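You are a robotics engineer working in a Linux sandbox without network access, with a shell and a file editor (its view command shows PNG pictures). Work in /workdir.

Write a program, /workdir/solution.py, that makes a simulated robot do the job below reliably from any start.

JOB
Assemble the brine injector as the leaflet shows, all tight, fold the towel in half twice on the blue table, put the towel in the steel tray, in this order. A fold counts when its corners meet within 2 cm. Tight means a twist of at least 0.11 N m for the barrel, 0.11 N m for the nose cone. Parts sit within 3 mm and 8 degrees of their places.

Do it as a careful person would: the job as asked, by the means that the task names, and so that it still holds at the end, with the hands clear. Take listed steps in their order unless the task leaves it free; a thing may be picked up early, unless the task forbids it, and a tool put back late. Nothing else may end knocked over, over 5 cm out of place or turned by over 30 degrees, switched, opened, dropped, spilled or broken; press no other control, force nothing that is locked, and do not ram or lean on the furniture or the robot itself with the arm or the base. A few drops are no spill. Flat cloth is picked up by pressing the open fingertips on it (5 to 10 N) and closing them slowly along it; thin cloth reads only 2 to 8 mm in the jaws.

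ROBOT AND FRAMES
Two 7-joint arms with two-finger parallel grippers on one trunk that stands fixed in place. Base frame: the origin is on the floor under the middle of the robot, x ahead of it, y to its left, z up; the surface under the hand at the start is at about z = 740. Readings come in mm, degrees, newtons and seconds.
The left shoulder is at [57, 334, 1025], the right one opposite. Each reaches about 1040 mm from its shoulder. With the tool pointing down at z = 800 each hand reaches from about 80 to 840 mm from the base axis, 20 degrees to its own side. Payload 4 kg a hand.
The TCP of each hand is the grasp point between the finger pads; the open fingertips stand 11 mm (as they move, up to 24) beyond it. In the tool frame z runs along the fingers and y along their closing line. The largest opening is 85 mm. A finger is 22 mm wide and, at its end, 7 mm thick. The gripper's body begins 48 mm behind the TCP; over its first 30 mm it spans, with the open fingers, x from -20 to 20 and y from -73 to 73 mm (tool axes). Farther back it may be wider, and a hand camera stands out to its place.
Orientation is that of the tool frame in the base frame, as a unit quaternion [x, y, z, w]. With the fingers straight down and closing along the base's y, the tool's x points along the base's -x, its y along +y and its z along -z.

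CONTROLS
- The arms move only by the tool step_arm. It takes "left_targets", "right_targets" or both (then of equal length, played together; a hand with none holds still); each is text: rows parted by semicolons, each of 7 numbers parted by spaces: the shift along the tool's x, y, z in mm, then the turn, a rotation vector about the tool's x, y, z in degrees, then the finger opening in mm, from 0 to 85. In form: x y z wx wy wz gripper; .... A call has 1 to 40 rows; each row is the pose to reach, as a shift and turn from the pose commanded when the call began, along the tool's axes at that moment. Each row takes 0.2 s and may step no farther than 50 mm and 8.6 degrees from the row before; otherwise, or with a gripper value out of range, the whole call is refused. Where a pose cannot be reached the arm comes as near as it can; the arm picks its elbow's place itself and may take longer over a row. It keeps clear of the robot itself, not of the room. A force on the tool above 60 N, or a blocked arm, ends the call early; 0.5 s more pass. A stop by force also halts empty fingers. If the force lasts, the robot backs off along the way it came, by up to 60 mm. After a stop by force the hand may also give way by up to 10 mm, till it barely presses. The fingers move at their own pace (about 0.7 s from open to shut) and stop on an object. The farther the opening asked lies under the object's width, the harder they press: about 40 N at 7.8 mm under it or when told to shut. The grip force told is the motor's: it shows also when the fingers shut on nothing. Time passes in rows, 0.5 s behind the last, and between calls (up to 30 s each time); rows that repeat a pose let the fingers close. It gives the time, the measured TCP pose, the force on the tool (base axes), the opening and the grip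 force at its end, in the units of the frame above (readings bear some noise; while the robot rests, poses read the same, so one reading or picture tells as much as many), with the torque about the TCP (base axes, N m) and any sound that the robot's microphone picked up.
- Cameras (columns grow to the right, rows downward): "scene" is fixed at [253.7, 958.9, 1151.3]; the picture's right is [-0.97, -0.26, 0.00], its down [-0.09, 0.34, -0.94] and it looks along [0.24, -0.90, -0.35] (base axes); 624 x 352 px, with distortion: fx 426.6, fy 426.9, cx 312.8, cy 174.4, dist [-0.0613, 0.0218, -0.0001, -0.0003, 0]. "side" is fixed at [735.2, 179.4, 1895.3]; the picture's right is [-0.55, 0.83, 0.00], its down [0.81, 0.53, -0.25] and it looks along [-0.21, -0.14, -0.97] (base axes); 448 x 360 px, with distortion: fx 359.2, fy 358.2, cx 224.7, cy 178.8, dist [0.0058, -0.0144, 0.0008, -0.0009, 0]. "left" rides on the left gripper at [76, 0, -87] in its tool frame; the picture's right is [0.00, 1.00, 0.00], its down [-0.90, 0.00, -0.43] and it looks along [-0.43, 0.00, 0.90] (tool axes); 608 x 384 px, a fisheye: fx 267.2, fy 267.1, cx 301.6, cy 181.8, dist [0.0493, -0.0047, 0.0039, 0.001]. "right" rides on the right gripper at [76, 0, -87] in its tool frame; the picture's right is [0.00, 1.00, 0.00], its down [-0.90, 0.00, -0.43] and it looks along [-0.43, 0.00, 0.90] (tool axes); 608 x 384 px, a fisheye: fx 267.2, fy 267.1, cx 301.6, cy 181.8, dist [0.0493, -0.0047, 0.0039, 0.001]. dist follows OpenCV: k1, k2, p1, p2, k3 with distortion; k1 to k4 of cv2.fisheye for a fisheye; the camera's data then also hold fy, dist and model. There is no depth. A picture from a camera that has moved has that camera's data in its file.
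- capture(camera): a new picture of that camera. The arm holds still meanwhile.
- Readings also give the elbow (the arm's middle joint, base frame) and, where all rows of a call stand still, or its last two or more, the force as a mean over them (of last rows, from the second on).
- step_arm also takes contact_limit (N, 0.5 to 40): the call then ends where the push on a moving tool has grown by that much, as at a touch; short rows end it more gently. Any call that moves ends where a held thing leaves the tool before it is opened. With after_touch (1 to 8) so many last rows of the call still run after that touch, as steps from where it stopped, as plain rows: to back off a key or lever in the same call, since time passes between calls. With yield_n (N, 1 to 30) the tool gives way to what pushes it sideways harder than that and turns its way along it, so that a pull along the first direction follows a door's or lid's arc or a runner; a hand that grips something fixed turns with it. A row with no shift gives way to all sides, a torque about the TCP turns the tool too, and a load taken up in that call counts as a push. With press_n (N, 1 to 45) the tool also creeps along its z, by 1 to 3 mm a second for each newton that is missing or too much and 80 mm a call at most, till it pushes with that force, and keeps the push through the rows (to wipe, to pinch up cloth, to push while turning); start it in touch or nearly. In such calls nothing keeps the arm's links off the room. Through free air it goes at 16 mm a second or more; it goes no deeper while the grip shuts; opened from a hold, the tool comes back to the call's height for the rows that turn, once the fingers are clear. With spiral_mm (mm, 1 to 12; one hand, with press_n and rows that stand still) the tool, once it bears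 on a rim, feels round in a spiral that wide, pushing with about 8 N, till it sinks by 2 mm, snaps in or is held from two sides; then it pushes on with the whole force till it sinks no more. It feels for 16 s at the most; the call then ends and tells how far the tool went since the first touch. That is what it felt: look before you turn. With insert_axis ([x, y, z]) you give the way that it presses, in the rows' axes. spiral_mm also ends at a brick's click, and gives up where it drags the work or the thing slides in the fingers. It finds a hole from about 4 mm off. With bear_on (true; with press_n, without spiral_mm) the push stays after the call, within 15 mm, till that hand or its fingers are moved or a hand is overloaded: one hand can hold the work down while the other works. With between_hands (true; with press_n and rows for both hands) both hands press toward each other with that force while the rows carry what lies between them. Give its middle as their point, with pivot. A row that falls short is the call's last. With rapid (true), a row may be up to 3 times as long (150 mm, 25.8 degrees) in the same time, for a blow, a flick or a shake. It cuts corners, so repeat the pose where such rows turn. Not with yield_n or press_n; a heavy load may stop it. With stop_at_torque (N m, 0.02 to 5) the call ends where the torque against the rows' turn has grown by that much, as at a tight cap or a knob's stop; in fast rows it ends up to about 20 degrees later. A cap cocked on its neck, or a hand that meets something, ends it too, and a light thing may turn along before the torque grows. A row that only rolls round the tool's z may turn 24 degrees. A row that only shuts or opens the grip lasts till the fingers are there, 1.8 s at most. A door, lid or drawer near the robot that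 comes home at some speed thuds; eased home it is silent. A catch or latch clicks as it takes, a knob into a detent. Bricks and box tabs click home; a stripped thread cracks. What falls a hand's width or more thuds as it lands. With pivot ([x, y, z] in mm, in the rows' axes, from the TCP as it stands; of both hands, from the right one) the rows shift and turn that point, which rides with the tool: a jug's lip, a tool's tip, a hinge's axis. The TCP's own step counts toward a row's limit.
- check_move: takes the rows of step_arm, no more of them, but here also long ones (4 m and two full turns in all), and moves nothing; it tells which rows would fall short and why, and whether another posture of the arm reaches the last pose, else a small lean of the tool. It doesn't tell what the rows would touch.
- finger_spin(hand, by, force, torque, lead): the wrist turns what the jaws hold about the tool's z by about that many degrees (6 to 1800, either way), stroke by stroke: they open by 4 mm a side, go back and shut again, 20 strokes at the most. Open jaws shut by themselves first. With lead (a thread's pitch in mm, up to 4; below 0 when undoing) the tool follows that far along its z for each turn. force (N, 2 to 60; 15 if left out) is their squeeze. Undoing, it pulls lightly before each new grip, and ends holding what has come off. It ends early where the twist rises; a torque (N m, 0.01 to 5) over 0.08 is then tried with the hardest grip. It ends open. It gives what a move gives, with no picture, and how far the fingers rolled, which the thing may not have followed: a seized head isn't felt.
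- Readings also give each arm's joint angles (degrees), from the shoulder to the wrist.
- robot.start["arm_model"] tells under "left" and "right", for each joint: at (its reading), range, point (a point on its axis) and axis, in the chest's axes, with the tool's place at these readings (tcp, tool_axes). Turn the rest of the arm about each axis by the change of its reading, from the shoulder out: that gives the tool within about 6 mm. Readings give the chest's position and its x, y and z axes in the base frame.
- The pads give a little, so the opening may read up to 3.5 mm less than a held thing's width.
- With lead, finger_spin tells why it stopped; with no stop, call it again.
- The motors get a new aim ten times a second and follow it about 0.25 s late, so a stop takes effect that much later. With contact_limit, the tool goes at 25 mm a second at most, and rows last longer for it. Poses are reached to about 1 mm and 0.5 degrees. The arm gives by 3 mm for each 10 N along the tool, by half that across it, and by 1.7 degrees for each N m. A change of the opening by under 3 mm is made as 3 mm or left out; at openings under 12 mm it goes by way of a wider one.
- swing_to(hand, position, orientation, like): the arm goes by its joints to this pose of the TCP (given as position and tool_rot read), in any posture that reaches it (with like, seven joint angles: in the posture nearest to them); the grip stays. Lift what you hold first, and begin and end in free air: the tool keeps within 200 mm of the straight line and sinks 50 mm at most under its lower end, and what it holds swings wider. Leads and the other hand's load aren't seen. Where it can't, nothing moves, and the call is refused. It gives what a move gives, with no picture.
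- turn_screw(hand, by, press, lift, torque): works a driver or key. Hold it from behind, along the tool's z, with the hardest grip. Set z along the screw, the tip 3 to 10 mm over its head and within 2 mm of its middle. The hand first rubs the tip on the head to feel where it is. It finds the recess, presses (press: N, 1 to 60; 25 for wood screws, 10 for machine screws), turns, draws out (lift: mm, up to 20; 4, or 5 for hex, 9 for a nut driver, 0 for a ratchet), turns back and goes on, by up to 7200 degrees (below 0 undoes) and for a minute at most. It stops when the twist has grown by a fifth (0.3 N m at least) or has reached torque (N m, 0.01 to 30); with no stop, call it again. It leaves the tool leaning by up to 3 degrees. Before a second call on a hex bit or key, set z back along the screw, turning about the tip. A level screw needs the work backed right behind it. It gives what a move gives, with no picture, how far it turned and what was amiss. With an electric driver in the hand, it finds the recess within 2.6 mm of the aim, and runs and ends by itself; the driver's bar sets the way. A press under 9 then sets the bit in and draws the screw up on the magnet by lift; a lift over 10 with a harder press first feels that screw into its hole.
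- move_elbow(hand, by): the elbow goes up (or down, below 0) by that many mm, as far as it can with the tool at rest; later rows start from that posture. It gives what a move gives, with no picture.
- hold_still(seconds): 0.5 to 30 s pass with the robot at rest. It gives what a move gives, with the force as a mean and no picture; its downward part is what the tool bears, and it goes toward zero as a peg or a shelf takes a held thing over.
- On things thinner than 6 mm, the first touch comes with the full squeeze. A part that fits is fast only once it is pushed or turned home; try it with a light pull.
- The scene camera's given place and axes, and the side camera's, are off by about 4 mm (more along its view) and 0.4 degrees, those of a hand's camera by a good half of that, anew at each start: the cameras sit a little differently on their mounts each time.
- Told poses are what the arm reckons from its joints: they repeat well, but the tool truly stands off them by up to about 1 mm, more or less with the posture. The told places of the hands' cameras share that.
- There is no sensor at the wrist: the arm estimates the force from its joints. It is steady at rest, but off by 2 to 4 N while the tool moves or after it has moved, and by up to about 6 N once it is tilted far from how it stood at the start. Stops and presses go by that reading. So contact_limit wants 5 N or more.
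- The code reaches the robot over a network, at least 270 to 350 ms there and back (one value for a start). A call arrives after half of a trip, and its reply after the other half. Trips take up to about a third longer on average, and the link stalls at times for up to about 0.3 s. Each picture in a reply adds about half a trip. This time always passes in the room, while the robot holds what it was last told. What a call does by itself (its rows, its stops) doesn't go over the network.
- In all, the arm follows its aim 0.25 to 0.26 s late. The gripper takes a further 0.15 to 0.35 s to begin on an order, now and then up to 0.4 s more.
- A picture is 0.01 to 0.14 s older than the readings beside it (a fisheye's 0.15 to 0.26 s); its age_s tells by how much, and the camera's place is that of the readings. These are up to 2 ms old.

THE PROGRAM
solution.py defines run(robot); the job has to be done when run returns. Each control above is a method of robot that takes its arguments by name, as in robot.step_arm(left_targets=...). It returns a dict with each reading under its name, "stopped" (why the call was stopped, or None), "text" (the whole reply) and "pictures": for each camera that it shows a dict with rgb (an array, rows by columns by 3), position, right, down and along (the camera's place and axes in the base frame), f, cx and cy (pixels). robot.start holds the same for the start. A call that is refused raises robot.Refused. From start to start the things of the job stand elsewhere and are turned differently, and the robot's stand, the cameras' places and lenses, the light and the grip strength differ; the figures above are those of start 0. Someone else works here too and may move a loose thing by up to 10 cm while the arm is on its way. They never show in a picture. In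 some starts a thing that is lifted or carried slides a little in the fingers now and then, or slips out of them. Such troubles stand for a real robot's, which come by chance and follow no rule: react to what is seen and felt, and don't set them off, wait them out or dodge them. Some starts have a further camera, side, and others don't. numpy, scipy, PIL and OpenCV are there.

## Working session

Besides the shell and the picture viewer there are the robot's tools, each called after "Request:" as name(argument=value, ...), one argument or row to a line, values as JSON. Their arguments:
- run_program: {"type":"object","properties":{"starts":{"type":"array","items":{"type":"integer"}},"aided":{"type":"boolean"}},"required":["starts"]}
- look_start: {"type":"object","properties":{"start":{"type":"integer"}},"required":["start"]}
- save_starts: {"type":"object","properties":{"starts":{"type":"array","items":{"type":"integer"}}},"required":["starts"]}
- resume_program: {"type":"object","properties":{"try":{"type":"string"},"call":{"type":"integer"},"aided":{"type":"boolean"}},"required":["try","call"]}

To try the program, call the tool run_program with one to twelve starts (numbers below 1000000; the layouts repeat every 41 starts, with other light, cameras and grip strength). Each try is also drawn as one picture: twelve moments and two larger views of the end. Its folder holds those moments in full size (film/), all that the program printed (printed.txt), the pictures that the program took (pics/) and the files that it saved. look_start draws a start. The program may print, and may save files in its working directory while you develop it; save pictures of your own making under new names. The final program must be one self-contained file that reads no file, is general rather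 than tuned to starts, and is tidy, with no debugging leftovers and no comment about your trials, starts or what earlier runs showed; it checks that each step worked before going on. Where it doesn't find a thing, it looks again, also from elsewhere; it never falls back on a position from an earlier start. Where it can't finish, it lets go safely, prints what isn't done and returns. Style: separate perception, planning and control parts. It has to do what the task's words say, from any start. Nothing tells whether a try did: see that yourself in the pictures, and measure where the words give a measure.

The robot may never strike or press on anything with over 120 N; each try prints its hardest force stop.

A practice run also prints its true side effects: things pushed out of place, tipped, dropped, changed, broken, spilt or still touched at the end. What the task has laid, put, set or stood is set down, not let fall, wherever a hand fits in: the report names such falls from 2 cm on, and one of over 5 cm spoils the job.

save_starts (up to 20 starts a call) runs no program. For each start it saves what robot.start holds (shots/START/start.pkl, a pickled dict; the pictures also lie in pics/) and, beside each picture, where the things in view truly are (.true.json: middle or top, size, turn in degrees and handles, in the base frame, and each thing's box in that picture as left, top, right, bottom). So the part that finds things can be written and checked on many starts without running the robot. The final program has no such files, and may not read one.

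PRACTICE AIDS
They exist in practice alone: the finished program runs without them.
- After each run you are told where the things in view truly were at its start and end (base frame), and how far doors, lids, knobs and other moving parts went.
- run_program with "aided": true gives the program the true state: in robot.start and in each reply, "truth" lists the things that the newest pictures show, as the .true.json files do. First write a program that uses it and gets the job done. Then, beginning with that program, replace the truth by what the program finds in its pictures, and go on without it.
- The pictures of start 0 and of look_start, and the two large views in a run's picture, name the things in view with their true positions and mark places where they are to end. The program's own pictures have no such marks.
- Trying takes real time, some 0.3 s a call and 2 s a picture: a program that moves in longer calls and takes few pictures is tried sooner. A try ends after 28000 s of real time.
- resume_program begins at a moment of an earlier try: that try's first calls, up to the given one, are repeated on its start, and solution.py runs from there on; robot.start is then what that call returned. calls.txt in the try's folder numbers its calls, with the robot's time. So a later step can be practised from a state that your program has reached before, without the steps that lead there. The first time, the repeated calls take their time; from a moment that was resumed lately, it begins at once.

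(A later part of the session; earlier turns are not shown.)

```bash
cd /workdir && cat src/d_view.py src/e_fit.py src/f_furniture.py
```

```text
# ---------------------------------------------------------------------------
# Perception: pictures and colours
# ---------------------------------------------------------------------------

TABLE_BLUE = vec(0.55, 0.665, 0.82)


def over(value, level, width):
    """A soft step from 0 to 1 around the level."""
    return np.clip(0.5 + (value - level) / (2 * width), 0, 1)


def under(value, level, width):
    return 1 - over(value, level, width)


def hue_within(u, v, low, high, strength):
    """Tints whose direction in the plane of u and v lies between two angles, and that are at least so strong."""
    off = np.abs(wrap(np.degrees(np.arctan2(v, u)) - (low + high) / 2))
    return under(off, (high - low) / 2, 6) * over(np.hypot(u, v), strength, 0.3 * strength)


# u = log(red / green), v = log(blue / green), light = 1 for white.
COLOURS = {
    "blue": lambda u, v, light: hue_within(u, v, 105, 160, 0.15) * over(light, 0.22, 0.06),
    "wood": lambda u, v, light: hue_within(u, v, -80, -35, 0.14) * under(np.hypot(u, v), 0.52, 0.1),
    "white": lambda u, v, light: under(np.hypot(u, v), 0.15, 0.06) * over(light, 0.55, 0.15),
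    "purple": lambda u, v, light: hue_within(u, v, 30, 100, 0.3) * over(light, 0.11, 0.05),
    "red": lambda u, v, light: hue_within(u, v, -22, 24, 0.36) * over(light, 0.12, 0.05),
    "orange": lambda u, v, light: hue_within(u, v, -59, -26, 0.52) * over(light, 0.2, 0.06),
    "yellow": lambda u, v, light: hue_within(u, v, -102, -69, 0.56) * over(light, 0.22, 0.08),
    "brass": lambda u, v, light: hue_within(u, v, -90, -58, 0.56) * over(light, 0.12, 0.05),
    "green": lambda u, v, light: hue_within(u, v, -178, -108, 0.22) * over(light, 0.13, 0.05),
    "black": lambda u, v, light: under(light, 0.46, 0.1) * under(np.hypot(u, v), 0.18, 0.06),
    "steel": lambda u, v, light: under(np.hypot(u, v), 0.16, 0.06) * over(light, 0.25, 0.15),
}
GREYS = ("white", "black", "steel")


def disc(radius):
    return cv2.getStructuringElement(cv2.MORPH_ELLIPSE, (2 * radius + 1,) * 2)


class View:
    """A picture with its camera."""

    def __init__(self, picture, table_colour=None):
        self.hiding = []
        self.rgb = np.ascontiguousarray(picture["rgb"]).astype(np.uint8)
        axes = np.array([picture["right"], picture["down"], picture["along"]], float).T
        self.pose = Pose(picture["position"], Rotation.from_matrix(axes).as_matrix())
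        self.focal = vec(picture["f"], picture.get("fy", picture["f"]))
        self.centre = vec(picture["cx"], picture["cy"])
        self.dist = np.array(picture.get("dist", np.zeros(5)), float)
        self.fisheye = picture.get("model") == "fisheye"
        self.table_colour = self._table_colour(table_colour)
        self.colours = self.rgb.astype(np.float32) * np.float32(TABLE_BLUE / self.table_colour)
        smooth = cv2.GaussianBlur(self.colours, (0, 0), 0.8)
        self.light = smooth.mean(2)
        self.tint = np.log((smooth[..., ::2] + 0.02) / (smooth[..., 1:2] + 0.02))
        self.shades = cv2.GaussianBlur(self.colours, (0, 0), 0.5) @ np.float32(
            [[45, 150, 60], [45, -150, 60], [45, 0, -120]])
        self._likeness = {}

    def _table_colour(self, known):
        """The table's colour in this picture; it sets the white balance and the brightness."""
        pixels = cv2.blur(self.rgb, (5, 5))[::4, ::4].reshape(-1, 3) + 1.0
        pixels = pixels[pixels[:, 1] > 50]
        tints = np.log(pixels[:, ::2] / pixels[:, 1:2])
        if known is not None:
            near = np.linalg.norm(tints - np.log(known[::2] / known[1]), axis=1) < 0.09
            return known * np.median(pixels[near, 1]) / known[1] if near.sum() > 600 else known
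        blueness = tints[:, 1] - tints[:, 0]
        mode = np.median(tints[blueness > np.percentile(blueness, 80)], axis=0)
        for _ in range(5):
            near = np.linalg.norm(tints - mode, axis=1) < 0.1
            mode = tints[near].mean(0)
        return np.median(pixels[near], axis=0)

    def likeness(self, colour):
        """For each pixel, how much it looks like this colour (0 to 1)."""
        if colour not in self._likeness:
            self._likeness[colour] = np.float32(COLOURS[colour](self.tint[..., 0], self.tint[..., 1], self.light))
        return self._likeness[colour]

    def silhouette(self, bodies, grow=0):
        """A mask of the pixels that these bodies cover."""
        mask = np.zeros(self.light.shape, np.uint8)
        for body in bodies:
            for piece in body.shape.pieces:
                points = body.pose @ (piece.vertices if body.shape.extent < 70 else piece.skin)
                points = points[units(points - self.pose.p) @ self.pose.R[:, 2] > 0.15]
                if len(points) > 2:
                    cv2.fillConvexPoly(mask, cv2.convexHull(np.int32(16 * self.project(points))), 1, shift=4)
        return (cv2.dilate(mask, disc(grow)) if grow else mask) > 0

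    def without(self, *bodies):
        """This view with whatever these bodies cover left out."""
        view = copy.copy(self)
        view.hiding, view.open_to_view = [*self.hiding, *bodies], self.open_to_view & ~self.silhouette(bodies, 3)
        return view

    def open_to_view(self):
        """A mask of the pixels that show the room rather than a hand."""
        pixels = np.stack(np.meshgrid(*map(np.arange, self.light.shape[::-1])), -1)
        return self.shows(pixels) & ~self.silhouette(self.hiding, 4)

    def edges(self):
        """How plain an edge is (0 to 1) at each pixel, for six directions across it."""
        dx, dy = (cv2.Sobel(self.shades, cv2.CV_32F, *order, ksize=3) / 4 for order in ((1, 0), (0, 1)))
        slopes = [np.linalg.norm(c * dx + s * dy, axis=-1) for c, s, _ in np.float32([heading(a) for a in range(0, 180, 30)])]
        return np.array([cv2.GaussianBlur(np.clip((slopes[i] - 0.7 * slopes[i - 3] - 3) / 12, 0, 1), (0, 0), 0.9)
                         for i in range(6)])

    def shows(self, pixels):
        """Which of these pixels lie in the picture."""
        inside = ((pixels > 3) & (pixels < np.array(self.rgb.shape[1::-1]) - 4)).all(-1)
        return inside & (np.linalg.norm(pixels - self.centre, axis=-1) < 0.47 * self.rgb.shape[1] + 999 * (not self.fisheye))

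    def project(self, points):
        """Pixels of points given in the base frame."""
        q = (np.asarray(points, float) - self.pose.p) @ self.pose.R
        k = self.dist
        if self.fisheye:
            r = np.maximum(np.hypot(q[..., 0], q[..., 1]), 1e-9)
            t = np.arctan2(r, q[..., 2])
            t2 = t * t
            xy = q[..., :2] * (t * (1 + t2 * (k[0] + t2 * (k[1] + t2 * (k[2] + t2 * k[3])))) / r)[..., None]
        else:
            xy = np.clip(q[..., :2] / np.maximum(q[..., 2:], 1e-6), -1.6, 1.6)
            r2 = (xy ** 2).sum(-1, keepdims=True)
            xy = xy * (1 + r2 * (k[0] + r2 * k[1]))
        return xy * self.focal + self.centre

    def rays(self, pixels):
        """Unit directions in the base frame through these pixels."""
        xy = (np.asarray(pixels, float) - self.centre) / self.focal
        rd = np.maximum(np.hypot(xy[..., 0], xy[..., 1]), 1e-9)
        k, t = self.dist, rd.copy()
        for _ in range(10):
            t2 = t * t
            t = rd / (1 + t2 * (k[0] + t2 * (k[1] + (t2 * (k[2] + t2 * k[3]) if self.fisheye else 0))))
        t = t if self.fisheye else np.arctan(t)
        q = np.concatenate([xy * (np.sin(t) / rd)[..., None], np.cos(t)[..., None]], -1)
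        return q @ self.pose.R.T

    def on_level(self, pixels, z):
        """Where the rays through these pixels meet the height z."""
        d = self.rays(pixels)
        return self.pose.p + d * ((z - self.pose.p[2]) / np.minimum(d[..., 2:], -1e-3))


def hull_sides(flat):
    """Indices of a flat point set's convex hull, and each side's outward normal and offset."""
    order = cv2.convexHull(flat.astype(np.float32), returnPoints=False)[:, 0]
    sides = np.roll(flat[order], -1, axis=0) - flat[order]
    normals = units(sides[:, ::-1] * [1, -1])
    return order, normals, (normals * flat[order]).sum(1)


def outline(shape, pose, eye, hiding=(), spacing=1.3):
    """Points on a shape's silhouette as seen from the eye, the direction out of the shape at each, and whose piece."""
    towards = pose @ shape.middle - eye
    depth = norm(towards)
    frame = align(Z, towards)

    def flatten(points):
        q = (points - eye) @ frame
        return depth * q[:, :2] / np.maximum(q[:, 2:], 5.0)

    corners = [pose @ piece.vertices for piece in shape.pieces]
    hulls = [hull_sides(flatten(c)) for c in corners]
    points, outwards, owners = [], [], []
    for i, (vertices, (order, normals, _)) in enumerate(zip(corners, hulls)):
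        ring = vertices[np.append(order, order[0])]
        run = np.append(0, np.cumsum(np.linalg.norm(np.diff(flatten(ring), axis=0), axis=1)))
        stops = np.arange(spacing / 2, run[-1], spacing)
        found = np.stack([np.interp(stops, run, ring[:, k]) for k in range(3)], 1)
        out = normals[np.searchsorted(run, stops) - 1]
        probe = flatten(found) + 0.8 * out
        keep = np.ones(len(found), bool)
        for j, (_, other, offsets) in enumerate(hulls):
            if j != i:
                keep &= (probe @ other.T - offsets).max(1) > 0
        points.append(found[keep])
        outwards.append(out[keep] @ frame[:, :2].T)
        owners.append(np.full(keep.sum(), i))
    points, outwards, owners = map(np.concatenate, (points, outwards, owners))
    seen = ~hidden(points + outwards, eye, hiding) & ~hidden(points - outwards, eye, hiding)
    return points[seen], outwards[seen], owners[seen]


def hidden(points, eye, bodies):
    """Which points lie behind one of these bodies."""
    result = np.zeros(len(points), bool)
    ranges = np.linalg.norm(points - eye, axis=1)
    rays = (points - eye) / ranges[:, None]
    for body in bodies:
        inverse = body.pose.inverse()
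        start, local = inverse @ eye, rays @ body.pose.R
        for piece in body.shape.pieces:
            middle = piece.vertices.mean(0)
            size = np.linalg.norm(piece.vertices - middle, axis=1).max()
            along = local @ (middle - start)
            near = ~result & (norm(middle - start) ** 2 - along ** 2 < size ** 2) & (along - size < ranges)
            if near.any():
                steps = along[near, None] + np.linspace(-size, size, int(min(size, 40)) + 4)
                inside = piece.distance(start + local[near, None] * steps[..., None]) < 0.3
                result[near] = (inside & (steps > 10) & (steps < ranges[near, None] - 2.5)).any(1)
    return result


def sample(image, pixels):
    pixels = pixels.astype(np.float32)
    return cv2.remap(image, pixels[..., 0], pixels[..., 1], cv2.INTER_LINEAR, borderMode=cv2.BORDER_REPLICATE)


class Sighting:
    """A body in a view. The view's pose may be corrected through a mount."""

    STEP = 0.5

    def __init__(self, view, body, mount=None, hiding=(), spacing=1.3, weight=1.0):
        self.view, self.body, self.mount = view, body, mount
        self.hiding, self.spacing, self.weight = hiding, spacing, weight
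        self.support = 0.0

    @property
    def camera(self):
        return self.view.pose @ self.mount.pose if self.mount else self.view.pose

    def project(self, points):
        return self.view.project((self.view.pose @ self.camera.inverse()) @ points)

    def measure(self, reach):
        """Look for the edge within reach (pixels) of each point of the predicted outline."""
        pose = self.body.pose
        points, outwards, owners = outline(self.body.shape, pose, self.camera.p, self.hiding, self.spacing)
        pixels = self.project(points)
        seen = self.view.shows(pixels)
        points, outwards, owners, pixels = points[seen], outwards[seen], owners[seen], pixels[seen]
        self.local, self.pixels = pose.inverse() @ points, pixels
        if not len(points):
            self.normals, self.edges, self.trust = pixels, pixels, np.zeros(0)
            return
        along = units(self.project(points + 0.1 * units(np.cross(outwards, points - self.camera.p))) - pixels)
        normals = along[:, ::-1] * [1, -1]
        normals *= np.sign(((self.project(points + 0.1 * outwards) - pixels) * normals).sum(1))[:, None]
        offsets = np.arange(-reach - 2, reach + 2.01, self.STEP)
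        line = pixels[:, None] + normals[:, None] * offsets[:, None]
        profile = sum(sample(self.view.shades, line + k * along[:, None]) for k in (-1, 0, 1)) / 3
        strength = np.linalg.norm(profile[:, 4:] - profile[:, :-4], axis=-1)
        score = np.minimum(strength, 30 + 0.2 * strength)[:, 2:-2]
        for i, piece in enumerate(self.body.shape.pieces):
            colour = piece.colour or self.body.colour
            if colour and (owners == i).any():
                belongs = sample(self.view.likeness(colour), line[owners == i])
                score[owners == i] *= (0.3 if colour in GREYS else 0.1) + np.clip(belongs[:, :-8] - belongs[:, 8:], 0, 1)
        peaks = (strength[:, 2:-2] >= strength[:, 1:-3]) & (strength[:, 2:-2] >= strength[:, 3:-1])
        score = score * peaks * np.exp(-0.5 * (offsets[4:-4] / reach) ** 2)
        rows, best = np.arange(len(points)), score.argmax(1)
        before, at, after = (strength[rows, best + k] for k in (1, 2, 3))
        shift = np.clip(0.5 * (before - after) / np.minimum(before - 2 * at + after, -1e-3), -1, 1)
        self.normals = normals
        self.edges = pixels + normals * (offsets[4:-4][best] + shift * self.STEP)[:, None]
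        self.trust = np.clip((score[rows, best] - 2) / 10, 0, 1)

    def linearise(self):
        """Edge errors in pixels, the points, and how a shift of each changes its error."""
        points = self.body.pose @ self.local
        pixels = self.project(points)
        slope = np.stack([((self.project(points + 0.1 * e) - pixels) * self.normals).sum(1) * 10 for e in (X, Y, Z)], 1)
        return ((pixels - self.edges) * self.normals).sum(1), points, slope


def twist_rows(points, slope, frame):
    slope = slope @ frame.R
    return np.hstack([slope, np.radians(np.cross(frame.inverse() @ points, slope))])


def fit(sightings, reaches=(6, 4, 2.5, 2, 1.5)):
    """Move the bodies and mounts, within their play, till their outlines lie on the edges in the pictures.

    Each sighting's support becomes the share of its outline that is borne out."""
    free = list({id(b): b for s in sightings for b in (s.body, s.mount) if b is not None and b.play.any()}.values())
    slots = {id(b): slice(6 * i, 6 * i + 6) for i, b in enumerate(free)}
    stiffness = 1 / np.maximum(np.concatenate([b.play for b in free] or [[]]), 1e-4) ** 2
    origins, state = [b.pose for b in free], np.zeros(6 * len(free))
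    for reach in reaches:
        for s in sightings:
            s.measure(reach)
        for _ in range(3 if free else 0):
            normal, gradient = np.diag(stiffness), stiffness * state
            for s in sightings:
                errors, points, slope = s.linearise()
                rows = np.zeros((len(errors), len(state)))
                if id(s.body) in slots:
                    rows[:, slots[id(s.body)]] = twist_rows(points, slope, s.body.frame)
                if id(s.mount) in slots:
                    rows[:, slots[id(s.mount)]] = -twist_rows(points, slope, s.view.pose @ s.mount.frame)
                weights = s.weight * s.trust / (1 + (errors / (0.35 * reach)) ** 2) ** 2
                normal, gradient = normal + rows.T @ (rows * weights[:, None]), gradient + rows.T @ (weights * errors)
            state = state - np.linalg.solve(normal, gradient)
            for body, origin in zip(free, origins):
                step = state[slots[id(body)]]
                body.pose = body.frame @ Pose(step[:3], from_rotvec(step[3:])) @ body.frame.inverse() @ origin
    for s in sightings:
        errors = s.linearise()[0]
        s.support = float((s.trust * np.exp(-0.5 * errors ** 2)).sum() / max(len(errors), 12))
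    return float(np.average([s.support for s in sightings], weights=[len(s.trust) + 1 for s in sightings]))



def loose_mount(shift, turn_by=0.0):
    """Stands for the error in a camera's pose."""
    return Body(None, Pose(np.zeros(3)), (shift,) * 3 + (turn_by,) * 3, frame=Pose(np.zeros(3)))


def camera_mount(views, opening):
    """The correction of a hand camera's told pose, from where it sees the pads of its own fingers."""
    half, tip = opening / 2, fingertip(opening) - 2.3
    pads = Shape(*(box for s in (-1, 1) for box in (Box((-11, s * half, tip - 37), (11, s * (half + 6.6), tip)),
                                                    Box((-8.9, s * (half + 5), tip - 37), (8.9, s * (half + 12.3), tip - 8)))))
    links = Shape(*(Box((-18, s * (half - 3), tip - 68), (18, s * (half + 35), tip - 31)) for s in (-1, 1)))
    best = None
    for depth in (0, -5, 5):
        mount = loose_mount(3.0)
        mount.pose = Pose(depth * Z)
        hands = [view.pose @ CAMERA.inverse() for view in views]
        support = fit([Sighting(view, Body(pads, hand), mount, [Body(links, hand)]) for view, hand in zip(views, hands)],
                      (12, 8, 5, 3, 2, 1.5))
        if best is None or support > best[0]:
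            best = support, mount.pose
    return best[1]


# ---------------------------------------------------------------------------
# Perception: the large things
# ---------------------------------------------------------------------------

class TopView:
    """The pictures' values laid out on a level grid over the work place; NaN where no picture shows it."""

    LOW, HIGH = vec(0, -950), vec(1300, 950)

    def __init__(self, views, values, z=TABLE_Z, step=4.0):
        self.step = step
        self.points = np.stack(np.meshgrid(*(np.arange(a, b, step) for a, b in zip(self.LOW, self.HIGH)), [z],
                                           indexing="ij"), -1)[:, :, 0]
        total, weights = 0, 0
        for view in views:
            pixels = view.project(self.points)
            weight = (sample(np.float32(view.open_to_view), pixels) > 0.9) * view.shows(pixels) / (
                (self.points - view.pose.p) ** 2).sum(-1) ** 2
            total, weights = total + weight * sample(values(view), pixels), weights + weight
        self.values = np.where(weights > 0, total / np.maximum(weights, 1e-30), np.nan)

    def at(self, points):
        cells = np.clip(np.rint((points[..., :2] - self.LOW) / self.step), 0, np.array(self.values.shape) - 1).astype(int)
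        return self.values[cells[..., 0], cells[..., 1]]


def frame_points(low, high, z, count=5):
    """Points along the sides of a level rectangle."""
    grid = lattice(*np.linspace(low, high, count).T, [z])
    return grid[(np.isclose(grid[:, :2], low) | np.isclose(grid[:, :2], high)).any(1)]


def locate(views, marks, yaws):
    """The pose on the table at which each (colour, points, sign) of the marks best agrees with the pictures."""
    layers = [(TopView(views, lambda view: sign * (2 * view.likeness(colour) - 1), TABLE_Z + z), points[points[:, 2] == z],
               len(points)) for colour, points, sign in marks for z in np.unique(points[:, 2])]

    def best(spots, yaws):
        scores = np.array([sum(np.nansum(top.at(spots[:, None] + points @ turn(Z, yaw).T), 1) / count
                               for top, points, count in layers) for yaw in yaws]) / len(marks)
        i, j = np.unravel_index(scores.argmax(), scores.shape)
        return spots[j], yaws[i], scores[i, j]

    spot, yaw, _ = best(lattice(np.arange(250, 1050, 12), np.arange(-700, 700, 12), [0]), yaws)
    for reach in (24, 8):
        spot, yaw, score = best(spot + lattice(*[np.linspace(-reach, reach, 13)] * 2, [0]), yaw + np.linspace(-reach, reach, 9) / 4)
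    return on_table(*spot[:2], yaw), score


def locate_slab(views, colour, low, high, z, yaws):
    """A rectangular thing that lies on the blue table."""
    low, high = vec(*low), vec(*high)
    inside = np.concatenate([frame_points(low + 7, high - 7, z, 7), frame_points(low + 25, high - 25, z, 4)])
    return locate(views, [(colour, inside, 1), ("blue", inside, -1), (colour, frame_points(low - 9, high + 9, z, 7), -1),
                          ("blue", frame_points(low - 14, high + 14, z, 7), 1)], yaws)


def locate_table(views):
    half = vec(350, 625)
    return locate(views, [("blue", frame_points(8 - half, half - 8, 0, 15), 1),
                          ("blue", frame_points(-8 - half, half + 8, 0, 15), -1)], np.arange(-8, 9, 2))


def locate_leaflet(views):
    sheet = lattice([8, 30, 80, 140], np.linspace(-200, 200, 11), [0])
    beside = np.concatenate([lattice([-12], np.linspace(-200, 200, 11), [0]), lattice([10, 30, 50], (-222, 222), [0])])
    sheet, beside = (np.round(points @ LEAFLET_LEAN.T) for points in (sheet, beside))
    return locate(views, [("white", sheet, 1), ("blue", sheet, -1), ("blue", beside * [1, 1, 0] + np.maximum(beside, 0) * Z, 1)],
                  np.arange(-45, 46, 5))


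def refine(body, views, play, hiding=(), reaches=(7, 5, 3, 2)):
    """The body moved on to its outline in the pictures, and how well they bear it out."""
    body = body.at(body.pose, play)
    support = fit([Sighting(view, body, hiding=[*view.hiding, *hiding], spacing=max(1.3, body.shape.extent / 30))
                   for view in views], reaches)
    return body.at(body.pose), support


def find_stand(views, hiding=()):
    plate, score = locate_slab(views, "white", (-55, -55), (55, 55), 12, np.arange(-45, 45, 9))
    options = [Body(STAND, plate @ Pose(np.zeros(3), turn(Z, yaw)) @ Pose(15 * X), colour="white") for yaw in (0, 90, 180, 270)]
    return max((refine(body, views, (8, 8, 0, 0, 0, 5), hiding) for body in options), key=lambda found: found[1])[0], score


def find_furniture(views):
    """The large things by name, each with the score of its match."""
    table, score = locate_table(views)
    found = {"table top": (refine(Body(TABLE_TOP, table, colour="blue"), views, (15, 15, 0, 0, 0, 2))[0], score)}
    board, score = locate_slab(views, "wood", (-155, -60), (155, 60), 10, np.arange(-90, 90, 5))
    found["board"] = refine(Body(BOARD, board, colour="wood"), views, (8, 8, 0, 0, 0, 3))[0], score
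    tray, score = locate_slab(views, "white", (-127, -107), (127, 107), 20, np.arange(-90, 90, 6))
    found["tray"] = refine(Body(TRAY, tray, colour="steel"), views, (8, 8, 0, 0, 0, 3))[0], score
    leaflet, score = locate_leaflet([view.without(found["tray"][0]) for view in views])
    found["leaflet"] = Body(LEAFLET, leaflet @ Pose(np.zeros(3), LEAFLET_LEAN)), score
    found["stand"] = find_stand([view.without(found["tray"][0], found["leaflet"][0]) for view in views])
    return found
```

```bash
cd /workdir && cat src/g_parts.py src/h_plan.py src/i_control.py
```

```text
# ---------------------------------------------------------------------------
# Perception: the parts
# ---------------------------------------------------------------------------

class Evidence:
    """What one view says for and against a part at each pixel, given the other things that are known."""

    def __init__(self, view, part, things):
        self.view, self.part = view, part
        others = {name: body for name, body in things.items() if name not in ("table", "table top", "board", part.name)}
        self.hiding = [*view.hiding, *others.values()]
        covered = view.silhouette(others.values(), 1) | ~view.open_to_view
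        self.regions = {}
        for colour in {piece.colour or part.colour for piece in part.pieces}:
            region = 2 * view.likeness(colour) - 1
            doubtful = covered | ~view.silhouette([things["table top"]]) if colour in GREYS else covered & (region < 0)
            if colour == "black" and "stand" in others:
                doubtful &= ~(view.silhouette([others["stand"]]) & (region > 0) & view.open_to_view)
            self.regions[colour] = np.where(doubtful, np.float32(-0.1), region)
        self.edges = view.edges * view.open_to_view

    def scores(self, R, middles):
        """How well the part, turned as R, fits with its middle at each of these nearby points."""
        shape, view, centre = self.part.shape, self.view, middles.mean(0)
        pose = Pose(centre - R @ shape.middle, R)
        points, outwards, owners = outline(shape, pose, view.pose.p, spacing=shape.extent / 8)
        rim = view.project(points)
        normals = units(view.project(points + outwards) - rim)
        shifts = (view.project(middles) - view.project(centre))[:, None]
        height, width = view.light.shape

        def cells(pixels):
            moved = np.rint(pixels + shifts).astype(int)
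            return np.clip(moved[..., 1], 0, height - 1), np.clip(moved[..., 0], 0, width - 1)

        directions = np.rint(np.degrees(np.arctan2(normals[:, 1], normals[:, 0])) / 30).astype(int) % 6
        total = self.edges[(directions, *cells(rim))].sum(1)
        for i, piece in enumerate(shape.pieces):
            region, own = self.regions[piece.colour or self.part.colour], owners == i
            core = (rim[own] + view.project(pose @ piece.vertices.mean(0))) / 2
            total += (region[cells(rim[own] - 1.6 * normals[own])] + region[cells(core)]).sum(1) / 2
            total -= np.maximum(region[cells(rim[own] + 2.2 * normals[own])], 0).sum(1)
        return total / (2 * max(len(rim), 1))

    def ends_agree(self, body):
        """Above zero where a part with a blind hole shows a dark end and a full end where it should."""
        agreement = 0.0
        for end, side in ((0, -1), (body.shape.height, 1)):
            spots = body.pose @ (end * Z + 0.45 * self.part.bore * Lathe.CIRCLE[::6])
            facing = side * body.axis @ unit(self.view.pose.p - spots[0])
            if self.part.bore and facing > 0.2 and not hidden(spots, self.view.pose.p, self.hiding).any():
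                pixels = self.view.project(np.stack([spots, body.pose @ body.shape.samples(30)[:8]]))
                own = self.view.light[self.view.silhouette([body])]
                brightness = sample(self.view.light, pixels)[0].mean() / np.percentile(own, 60) if len(own) else 0.7
                agreement += side * np.clip((brightness - 0.68) / 0.2, -1, 1) * min(facing / 0.4, 1)
        return agreement


def lies_of(part):
    """The ways in which a part may be turned where it rests, each with how unusual that is."""
    length = part.shape.extent
    lies = []
    for tilt in (0, 25, 50, 75, 90, 105, 130, 155, 180)[:5 if part.either_way_up else 9]:
        if (part.wings and tilt not in (0, 90, 180)) or (length > 20 and part is not CONE and tilt in (25, 50, 130, 155)):
            continue
        step = 360 if tilt in (0, 180) and not part.wings else 12 if length > 25 and tilt in (0, 90, 180) else 30
        span = 180 if (part.wings and tilt != 90) or (part.either_way_up and tilt == 90) else 360
        lies += [(turn(Z, yaw) @ turn(Y, tilt), 0.03 * (tilt % 90 > 0) + 0.02 * (tilt > 110)) for yaw in range(0, span, step)]
    return lies


def level_under(point, things):
    """The height of what a thing at this point rests on."""
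    tops = [things[name].pose.p[2] + things[name].shape.pieces[0].high[2] for name in ("board", "stand") if name in things
            and things[name].shape.pieces[0].distance(things[name].pose.inverse() @ vec(*point[:2], TABLE_Z + 5)) < 0]
    return max(tops, default=TABLE_Z)


def resting(part, middle, R, level):
    """The pose of a part turned as R, its middle over a point, its lowest point on a level."""
    lowest = ((part.shape.vertices - part.shape.middle) @ R[2]).min()
    return Pose(vec(*middle[:2], level - lowest) - R @ part.shape.middle, R)


def recognise(part, views, spot, things, reach):
    """The part as it best fits the pictures within reach of a spot, and its score."""
    views = [view for view in views if sample(np.float32(view.open_to_view), view.project(spot[None, None]))[0, 0] > 0.5]
    views = sorted(views, key=lambda view: norm(view.pose.p - spot))[:3]
    if not views:
        return None, 0.0
    evidence = [Evidence(view, part, things) for view in views]
    fixed = [things[name] for name in ("table", "board", "stand") if name in things]
    offsets = lattice(*[spaced(-reach, reach, max(2, reach / 11))] * 2, (0, 11))
    guesses = []
    for R, oddness in lies_of(part):
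        middles = resting(part, spot, R, TABLE_Z) @ part.shape.middle + offsets
        scores = np.mean([e.scores(R, middles) for e in evidence], axis=0) - oddness
        guesses.append((scores.max(), Pose(middles[scores.argmax()] - R @ part.shape.middle, R)))
    guesses.sort(key=lambda guess: -guess[0])

    def judged(pose, play):
        body = part.at(pose, play)
        support = fit([Sighting(e.view, body, hiding=e.hiding, spacing=max(1.0, part.shape.extent / 22)) for e in evidence],
                      (5, 3, 2, 1.5))
        score = np.mean([e.scores(body.pose.R, body.middle[None])[0] + 0.06 * e.ends_agree(body) for e in evidence])
        gap = min(thing.distance(body.pose @ part.shape.samples(6)).min() for thing in fixed)
        return 0.6 * score + 0.4 * support - 0.03 * max(abs(gap) - 2, 0), part.at(body.pose)

    results, tried = [], []
    for rough, pose in guesses:
        if len(tried) == 4 or rough < guesses[0][0] - 0.15:
            break
        if any(angle_between(pose.R[:, 2], other.R[:, 2]) < 40 for other in tried):
            continue
        tried.append(pose)
        score, body = judged(pose, (5, 5, 4, 12, 12, 12))
        results.append((score - 0.025, body))
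        tilt = angle_between(body.axis, Z)
        if abs(wrap(tilt, 90)) < 15:
            upright = round(tilt / 90) != 1
            R = align(body.axis, Z * np.sign(body.axis[2]) if upright else body.axis * [1, 1, 0]) @ body.pose.R
            results.append(judged(resting(part, body.middle, R, level_under(body.middle, things)), (5, 5, 0.3, 0, 0, 12)))
    score, body = max(results, key=lambda result: result[0])
    return body, score


def likely_spots(part, views, things, count=4):
    """Places on the table where the pictures show the part's colour."""
    evidence = {id(view): Evidence(view, part, things).regions[part.colour] for view in views}
    top = TopView(views, lambda view: evidence[id(view)], TABLE_Z + 14, step=3.0)
    girth = np.ptp(part.pieces[0].vertices, axis=0).min()
    shown = np.maximum(np.nan_to_num(top.values), 0) * (things["table top"].distance(top.points) < 25)
    strength = ndimage.gaussian_filter(shown, girth / 8)
    spots = []
    while len(spots) < count and strength.max() > 0.15:
        peak = top.points[np.unravel_index(strength.argmax(), strength.shape)]
        near = np.linalg.norm(top.points - peak, axis=-1) < 1.4 * part.shape.extent + 8
        spots.append(np.average(top.points[near], axis=0, weights=strength[near] ** 2 + 1e-9))
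        strength[near] = 0
    return spots


def search(part, views, things):
    """The best match for the part anywhere on the table, and its score."""
    spots = likely_spots(part, views, things)
    if part.colour == "steel" and "stand" in things:
        spots += [things["stand"].pose @ vec(x, y, 20) for x in (-45, 5) for y in (-30, 30)]
    best = None, 0.0
    for spot in spots:
        best = max(best, recognise(part, views, spot, things, 14 + 0.4 * part.shape.extent), key=lambda found: found[1])
        if best[1] > 0.62:
            break
    return best


# ---------------------------------------------------------------------------
# Planning: room for the arms
# ---------------------------------------------------------------------------

def hand_balls(opening):
    """The hand as rows of (x, y, z, radius) in the tool frame."""
    half, tip = opening / 2, fingertip(opening)
    knuckle = np.linspace((16, -80), (half + 8, tip - 42), 4)
    coupler = np.linspace((half + 25, tip - 47), (57 + opening / 10, -68 - opening / 5), 3)
    side = np.concatenate([
        lattice((-11, -5.5, 0, 5.5, 11), (half, half + 6.8), [tip], [0]),
        lattice((-7.8, -2.6, 2.6, 7.8), [half + 3.4], tip - vec(4, 10, 17, 25, 33), [3.4]),
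        lattice((-4, 4), [half + 7], tip - vec(11.5, 19, 27, 35), [5.5]),
        lattice((-6, 6), half + vec(9, 16, 25), [tip - 43], [8]),
        [(x, y, z, 6) for x in (-13, 0, 13) for y, z in knuckle],
        [(x, y, z, 9) for x in (-5, 5) for y, z in coupler],
        [(0, 10, -64, 16), (0, 24, -82, 21), (52, 27, -155, 22)]])
    middle = [(0, 0, -64, 16), (0, 0, -126, 43), (0, 0, -165, 42), (0, 0, -205, 48), (0, 0, -255, 48),
              (0, 0, -309, 52), (82, 0, -99, 26), (55, 0, -112, 18), (52, 0, -155, 22)]
    return np.concatenate([side, side * [1, -1, 1, 1], middle])


def placed(balls, p, R):
    """The balls at each of several poses."""
    centres = np.einsum("pij,nj->pni", R, balls[:, :3]) + p[:, None]
    return np.concatenate([centres, np.broadcast_to(balls[:, 3:], centres.shape[:2] + (1,))], -1)


def placed_at(balls, poses):
    return placed(balls, np.array([pose.p for pose in poses]), np.array([pose.R for pose in poses]))


def link_balls(skeleton):
    """Upper arm and forearm as balls, for rows of (shoulder, elbow, wrist)."""
    shares = np.linspace(0.2, 1, 6)[:, None]
    centres = np.concatenate([skeleton[:, [i]] + shares * (skeleton[:, [i + 1]] - skeleton[:, [i]]) for i in (0, 1)], 1)
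    return np.concatenate([centres, np.full(centres.shape[:2] + (1,), 58.0)], -1)


def gaps(balls, bodies, limit=50.0):
    """Each ball's distance from the nearest of the bodies, up to a limit."""
    result = np.full(balls.shape[:-1], limit)
    for body in bodies:
        near = np.linalg.norm(balls[..., :3] - body.middle, axis=-1) < body.shape.extent + balls[..., 3] + limit
        if near.any():
            result[near] = np.minimum(result[near], body.distance(balls[near][:, :3]) - balls[near][:, 3])
    return result


class Arm:
    """One arm as last read. Its load is a body in the tool frame; its mount corrects the camera's told pose."""

    def __init__(self, start, name):
        self.name, self.kinematics = name, Kinematics(start, name)
        self.opening, self.load, self.mount = 85.0, None, Pose(np.zeros(3))
        self.read(start)

    def read(self, reply):
        self.pose = Pose(reply[self.name + "_position"], Rotation.from_quat(reply[self.name + "_tool_rot"]).as_matrix())
        self.joints = np.array(reply[self.name + "_joint angles"], float)
        self.force = np.array(reply[self.name + "_ft_force"], float)
        self.width = float(reply[self.name + "_gripper_width"])

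    def balls(self):
        """The hand and its load in the tool frame."""
        hand = hand_balls(self.width)
        if self.load is None:
            return hand
        points = self.load.pose @ self.load.shape.samples(14)
        return np.concatenate([hand, np.pad(points, ((0, 0), (0, 1)))])

    def bulk(self):
        """The whole arm where it is, coarsely."""
        hand = np.concatenate([hand_balls(self.width)[-8:], lattice([0], (-40, 40), (-60, -5), [32])])
        skeleton = self.kinematics.forward(self.joints)[2]
        return np.concatenate([placed_at(hand, [self.pose])[0], link_balls(skeleton)[0]])


class Planner:
    """Finds postures and ways for the arms among the things that are known."""

    MARGIN = 28.0

    def __init__(self, arms, things):
        self.arms, self.things = arms, things

    def obstacles(self, *ignoring):
        return [body for name, body in self.things.items() if name not in ignoring]

    def room(self, arm, balls, *ignoring):
        """For each placing of the balls, their least distance from the things and from the other arm."""
        other = next(a for a in self.arms if a is not arm).bulk()
        coarse = balls[:, (balls[0, :, 3] > 15) | (np.arange(balls.shape[1]) % 9 == 0)]
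        apart = np.linalg.norm(coarse[:, :, None, :3] - other[:, :3], axis=-1) - coarse[..., 3:] - other[:, 3]
        return np.minimum(gaps(balls, self.obstacles(*ignoring)).min(-1), apart.min((1, 2)))

    def postures(self, arm, poses):
        """For each pose the best posture whose links stay clear, and its cost."""
        joints, cost = arm.kinematics.postures(poses)
        cost = cost + np.abs(joints - arm.joints).max(-1) / 200
        rows, order = np.arange(len(poses)), np.argsort(cost, axis=1)
        best, least = joints[rows, order[:, 0]], np.full(len(poses), np.inf)
        for rank in (0, 3, 6, 10, 15):
            pending = rows[np.isinf(least) & np.isfinite(cost[rows, order[:, rank]])]
            if len(pending):
                tried = joints[pending, order[pending, rank]]
                clear = self.room(arm, link_balls(arm.kinematics.forward(tried)[2])) > 15
                best[pending[clear]] = tried[clear]
                least[pending[clear]] = cost[pending[clear], order[pending[clear], rank]]
        return best, least

    def swing_is_clear(self, arm, start, end):
        """Whether the way through the joints between two (pose, joints) keeps the margin, bar at its ends."""
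        shares = spaced(0, 1, 4 / max(np.abs(end[1] - start[1]).max(), 16))[:, None]
        p, R, skeleton = arm.kinematics.forward(start[1] + shares * (end[1] - start[1]))
        p = p + (1 - shares) * (start[0].p - p[0]) + shares * (end[0].p - p[-1])
        balls = np.concatenate([placed(arm.balls(), p, R), link_balls(skeleton)], 1)
        room = self.room(arm, balls)
        needed = np.full(len(room), self.MARGIN)
        for i in (0, -1):
            moved = np.linalg.norm(balls[:, :-12, :3] - balls[i, :-12, :3], axis=-1).max(1)
            needed = np.minimum(needed, room[i] - 2 + 0.15 * np.maximum(moved - 25, 0))
        return bool((room >= needed).all())

    def ways_out(self, arm, pose, joints):
        """(length, pose, joints) of stops higher up that the arm can swing to from this pose."""
        inward = unit((arm.kinematics.shoulder - pose.p) * [1, 1, 0])
        shifts = [lift * way for lift in (50, 110, 180, 260) for way in (Z, Z + 0.6 * inward, Z - pose.R[:, 2] / 2)]
        shifts += [lift * (Z + 1.5 * inward) for lift in (60, 130)]
        poses = [pose.shifted(shift) for shift in shifts]
        options, cost = arm.kinematics.postures(poses)
        cost = cost + np.abs(options - joints).max(-1) / 8
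        stops = [(norm(shift), high, q[c.argmin()]) for shift, high, q, c in zip(shifts, poses, options, cost)
                 if np.isfinite(c.min()) and np.abs(q[c.argmin()] - joints).max() < 60]
        return [(0.0, pose, joints)] + [s for s in stops if self.swing_is_clear(arm, (pose, joints), s[1:])]

    def route(self, arm, goal, posture):
        """Stops (pose, joints) that lead to the goal, or None."""
        start, end = (arm.pose, arm.joints), (goal, posture)
        if self.swing_is_clear(arm, start, end):
            return self.split(arm, start, end)
        pairs = itertools.product(self.ways_out(arm, *start), self.ways_out(arm, *end))
        for up, over in sorted(pairs, key=lambda pair: sum(stop[0] + 40 * (stop[0] > 0) for stop in pair)):
            if self.swing_is_clear(arm, up[1:], over[1:]):
                return [up[1:]] * (up[0] > 0) + self.split(arm, up[1:], over[1:]) + [end] * (over[0] > 0)
        return None

    def split(self, arm, start, end):
        """Stops along a swing, so that no piece strays far from its straight line."""
        joints = np.linspace(start[1], end[1], 9)
        p, R, _ = arm.kinematics.forward(joints)
        stray = np.linalg.norm(p - np.linspace(p[0], p[-1], 9), axis=1).max()
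        if stray < 150 and p[:, 2].min() > min(p[0, 2], p[-1, 2]) - 35:
            return [end]
        middle = (Pose(p[4], R[4]), joints[4])
        return self.split(arm, start, middle) + self.split(arm, middle, end)

    def best_of(self, arm, poses, costs=0.0, margin=15.0):
        """The cheapest of these poses that the arm can take, as (pose, joints), or None."""
        joints, cost = self.postures(arm, poses)
        cost = cost + costs
        usable = np.flatnonzero(np.isfinite(cost))
        if not len(usable):
            return None
        room = self.room(arm, placed_at(arm.balls(), [poses[i] for i in usable]))
        cost = np.where(room > margin, cost[usable] + np.maximum(1 - room / 40, 0), np.inf)
        best = usable[cost.argmin()]
        return (poses[best], joints[best]) if np.isfinite(cost.min()) else None


def viewpoint(target, distance, R, above=8.0):
    """The tool pose, turned as R, whose camera has the target so many degrees above the middle of its picture."""
    return Pose(target - distance * (R @ CAMERA.R @ turn(X, above) @ Z) - R @ CAMERA.p, R)


# ---------------------------------------------------------------------------
# Control: moves and pictures
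# ---------------------------------------------------------------------------

class Trouble(Exception):
    """A step did not go as planned."""


class Rig:
    """The robot, with its two arms and what is known of the things round it."""

    def __init__(self, robot):
        self.robot, self.reply = robot, robot.start
        self.left, self.right = self.arms = Arm(robot.start, "left"), Arm(robot.start, "right")
        self.things = {"table": TABLE}
        self.planner = Planner(self.arms, self.things)
        self.table_colours = {}

    def call(self, control, **arguments):
        try:
            self.reply = getattr(self.robot, control)(**arguments)
        except self.robot.Refused as refusal:
            raise Trouble(f"{control} was refused: {refusal}") from None
        for arm in self.arms:
            arm.read(self.reply)
        return self.reply["stopped"]

    def view(self, arm, picture):
        view = View(picture, self.table_colours.get(arm.name))
        self.table_colours.setdefault(arm.name, view.table_colour)
        view.pose = view.pose @ arm.mount
        view.hiding = [Body(hand_shape(a.width), a.pose) for a in self.arms]
        return view

    def look(self, arm):
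        return self.view(arm, self.robot.capture(camera=arm.name)["pictures"][arm.name])

    def play(self, tracks, **options):
        """Run rows of (pose, opening), given for each arm that moves. Returns why they were stopped, or None."""
        for first in range(0, len(next(iter(tracks.values()))), 40):
            targets = {}
            for arm, track in tracks.items():
                rows = [(arm.pose.inverse() @ pose, opening) for pose, opening in track[first:first + 40]]
                arm.opening = rows[-1][1]
                targets[arm.name + "_targets"] = "; ".join(
                    " ".join(f"{value:.2f}" for value in (*step.p, *rotvec(step.R), opening)) for step, opening in rows)
            stopped = self.call("step_arm", **targets, **options)
            if stopped:
                return stopped
        return None

    def lines(self, goals, step=35.0, rest=1, **options):
        """Move each arm straight to its goal, all in the same time."""
        count = max(1, *(math.ceil(max(arm.pose.gap(goal) / vec(step, 7.5))) for arm, goal in goals.items()))
        shares = [min(i / count, 1) for i in range(1, count + rest + 1)]
        return self.play({arm: [(arm.pose.towards(goal, share), arm.opening) for share in shares]
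                          for arm, goal in goals.items()}, **options)

    def line(self, arm, goal, **options):
        return self.lines({arm: goal}, **options)

    def shift(self, arm, shift, **options):
        return self.line(arm, arm.pose.shifted(shift), **options)

    def feel(self, arm, goal, step=1.5, limit=6.0):
        """Move slowly towards the goal; tells whether something was touched on the way."""
        return bool(self.line(arm, goal, step=step, rest=0, contact_limit=limit))

    def set_opening(self, arm, opening, pace=85.0):
        count = max(1, math.ceil(abs(opening - arm.opening) / pace))
        self.play({arm: [(arm.pose, value) for value in np.linspace(arm.opening, opening, count + 1)[1:]]})

    def travel(self, arm, goal, posture=None):
        """Go through free air to a pose, round whatever is known to stand in the way."""
        if posture is None:
            joints, cost = self.planner.postures(arm, [goal])
            if np.isinf(cost[0]):
                raise Trouble(f"the {arm.name} arm does not reach {goal.p.round()}")
            posture = joints[0]
        stops = self.planner.route(arm, goal, posture)
        if stops is None:
            raise Trouble(f"the {arm.name} arm has no clear way to {goal.p.round()}")
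        for pose, joints in stops:
            stopped = self.call("swing_to", hand=arm.name, position=pose.p.tolist(), like=joints.tolist(),
                                orientation=Rotation.from_matrix(pose.R).as_quat().tolist())
            if stopped:
                raise Trouble(f"the {arm.name} arm was stopped on its way: {stopped}")
```

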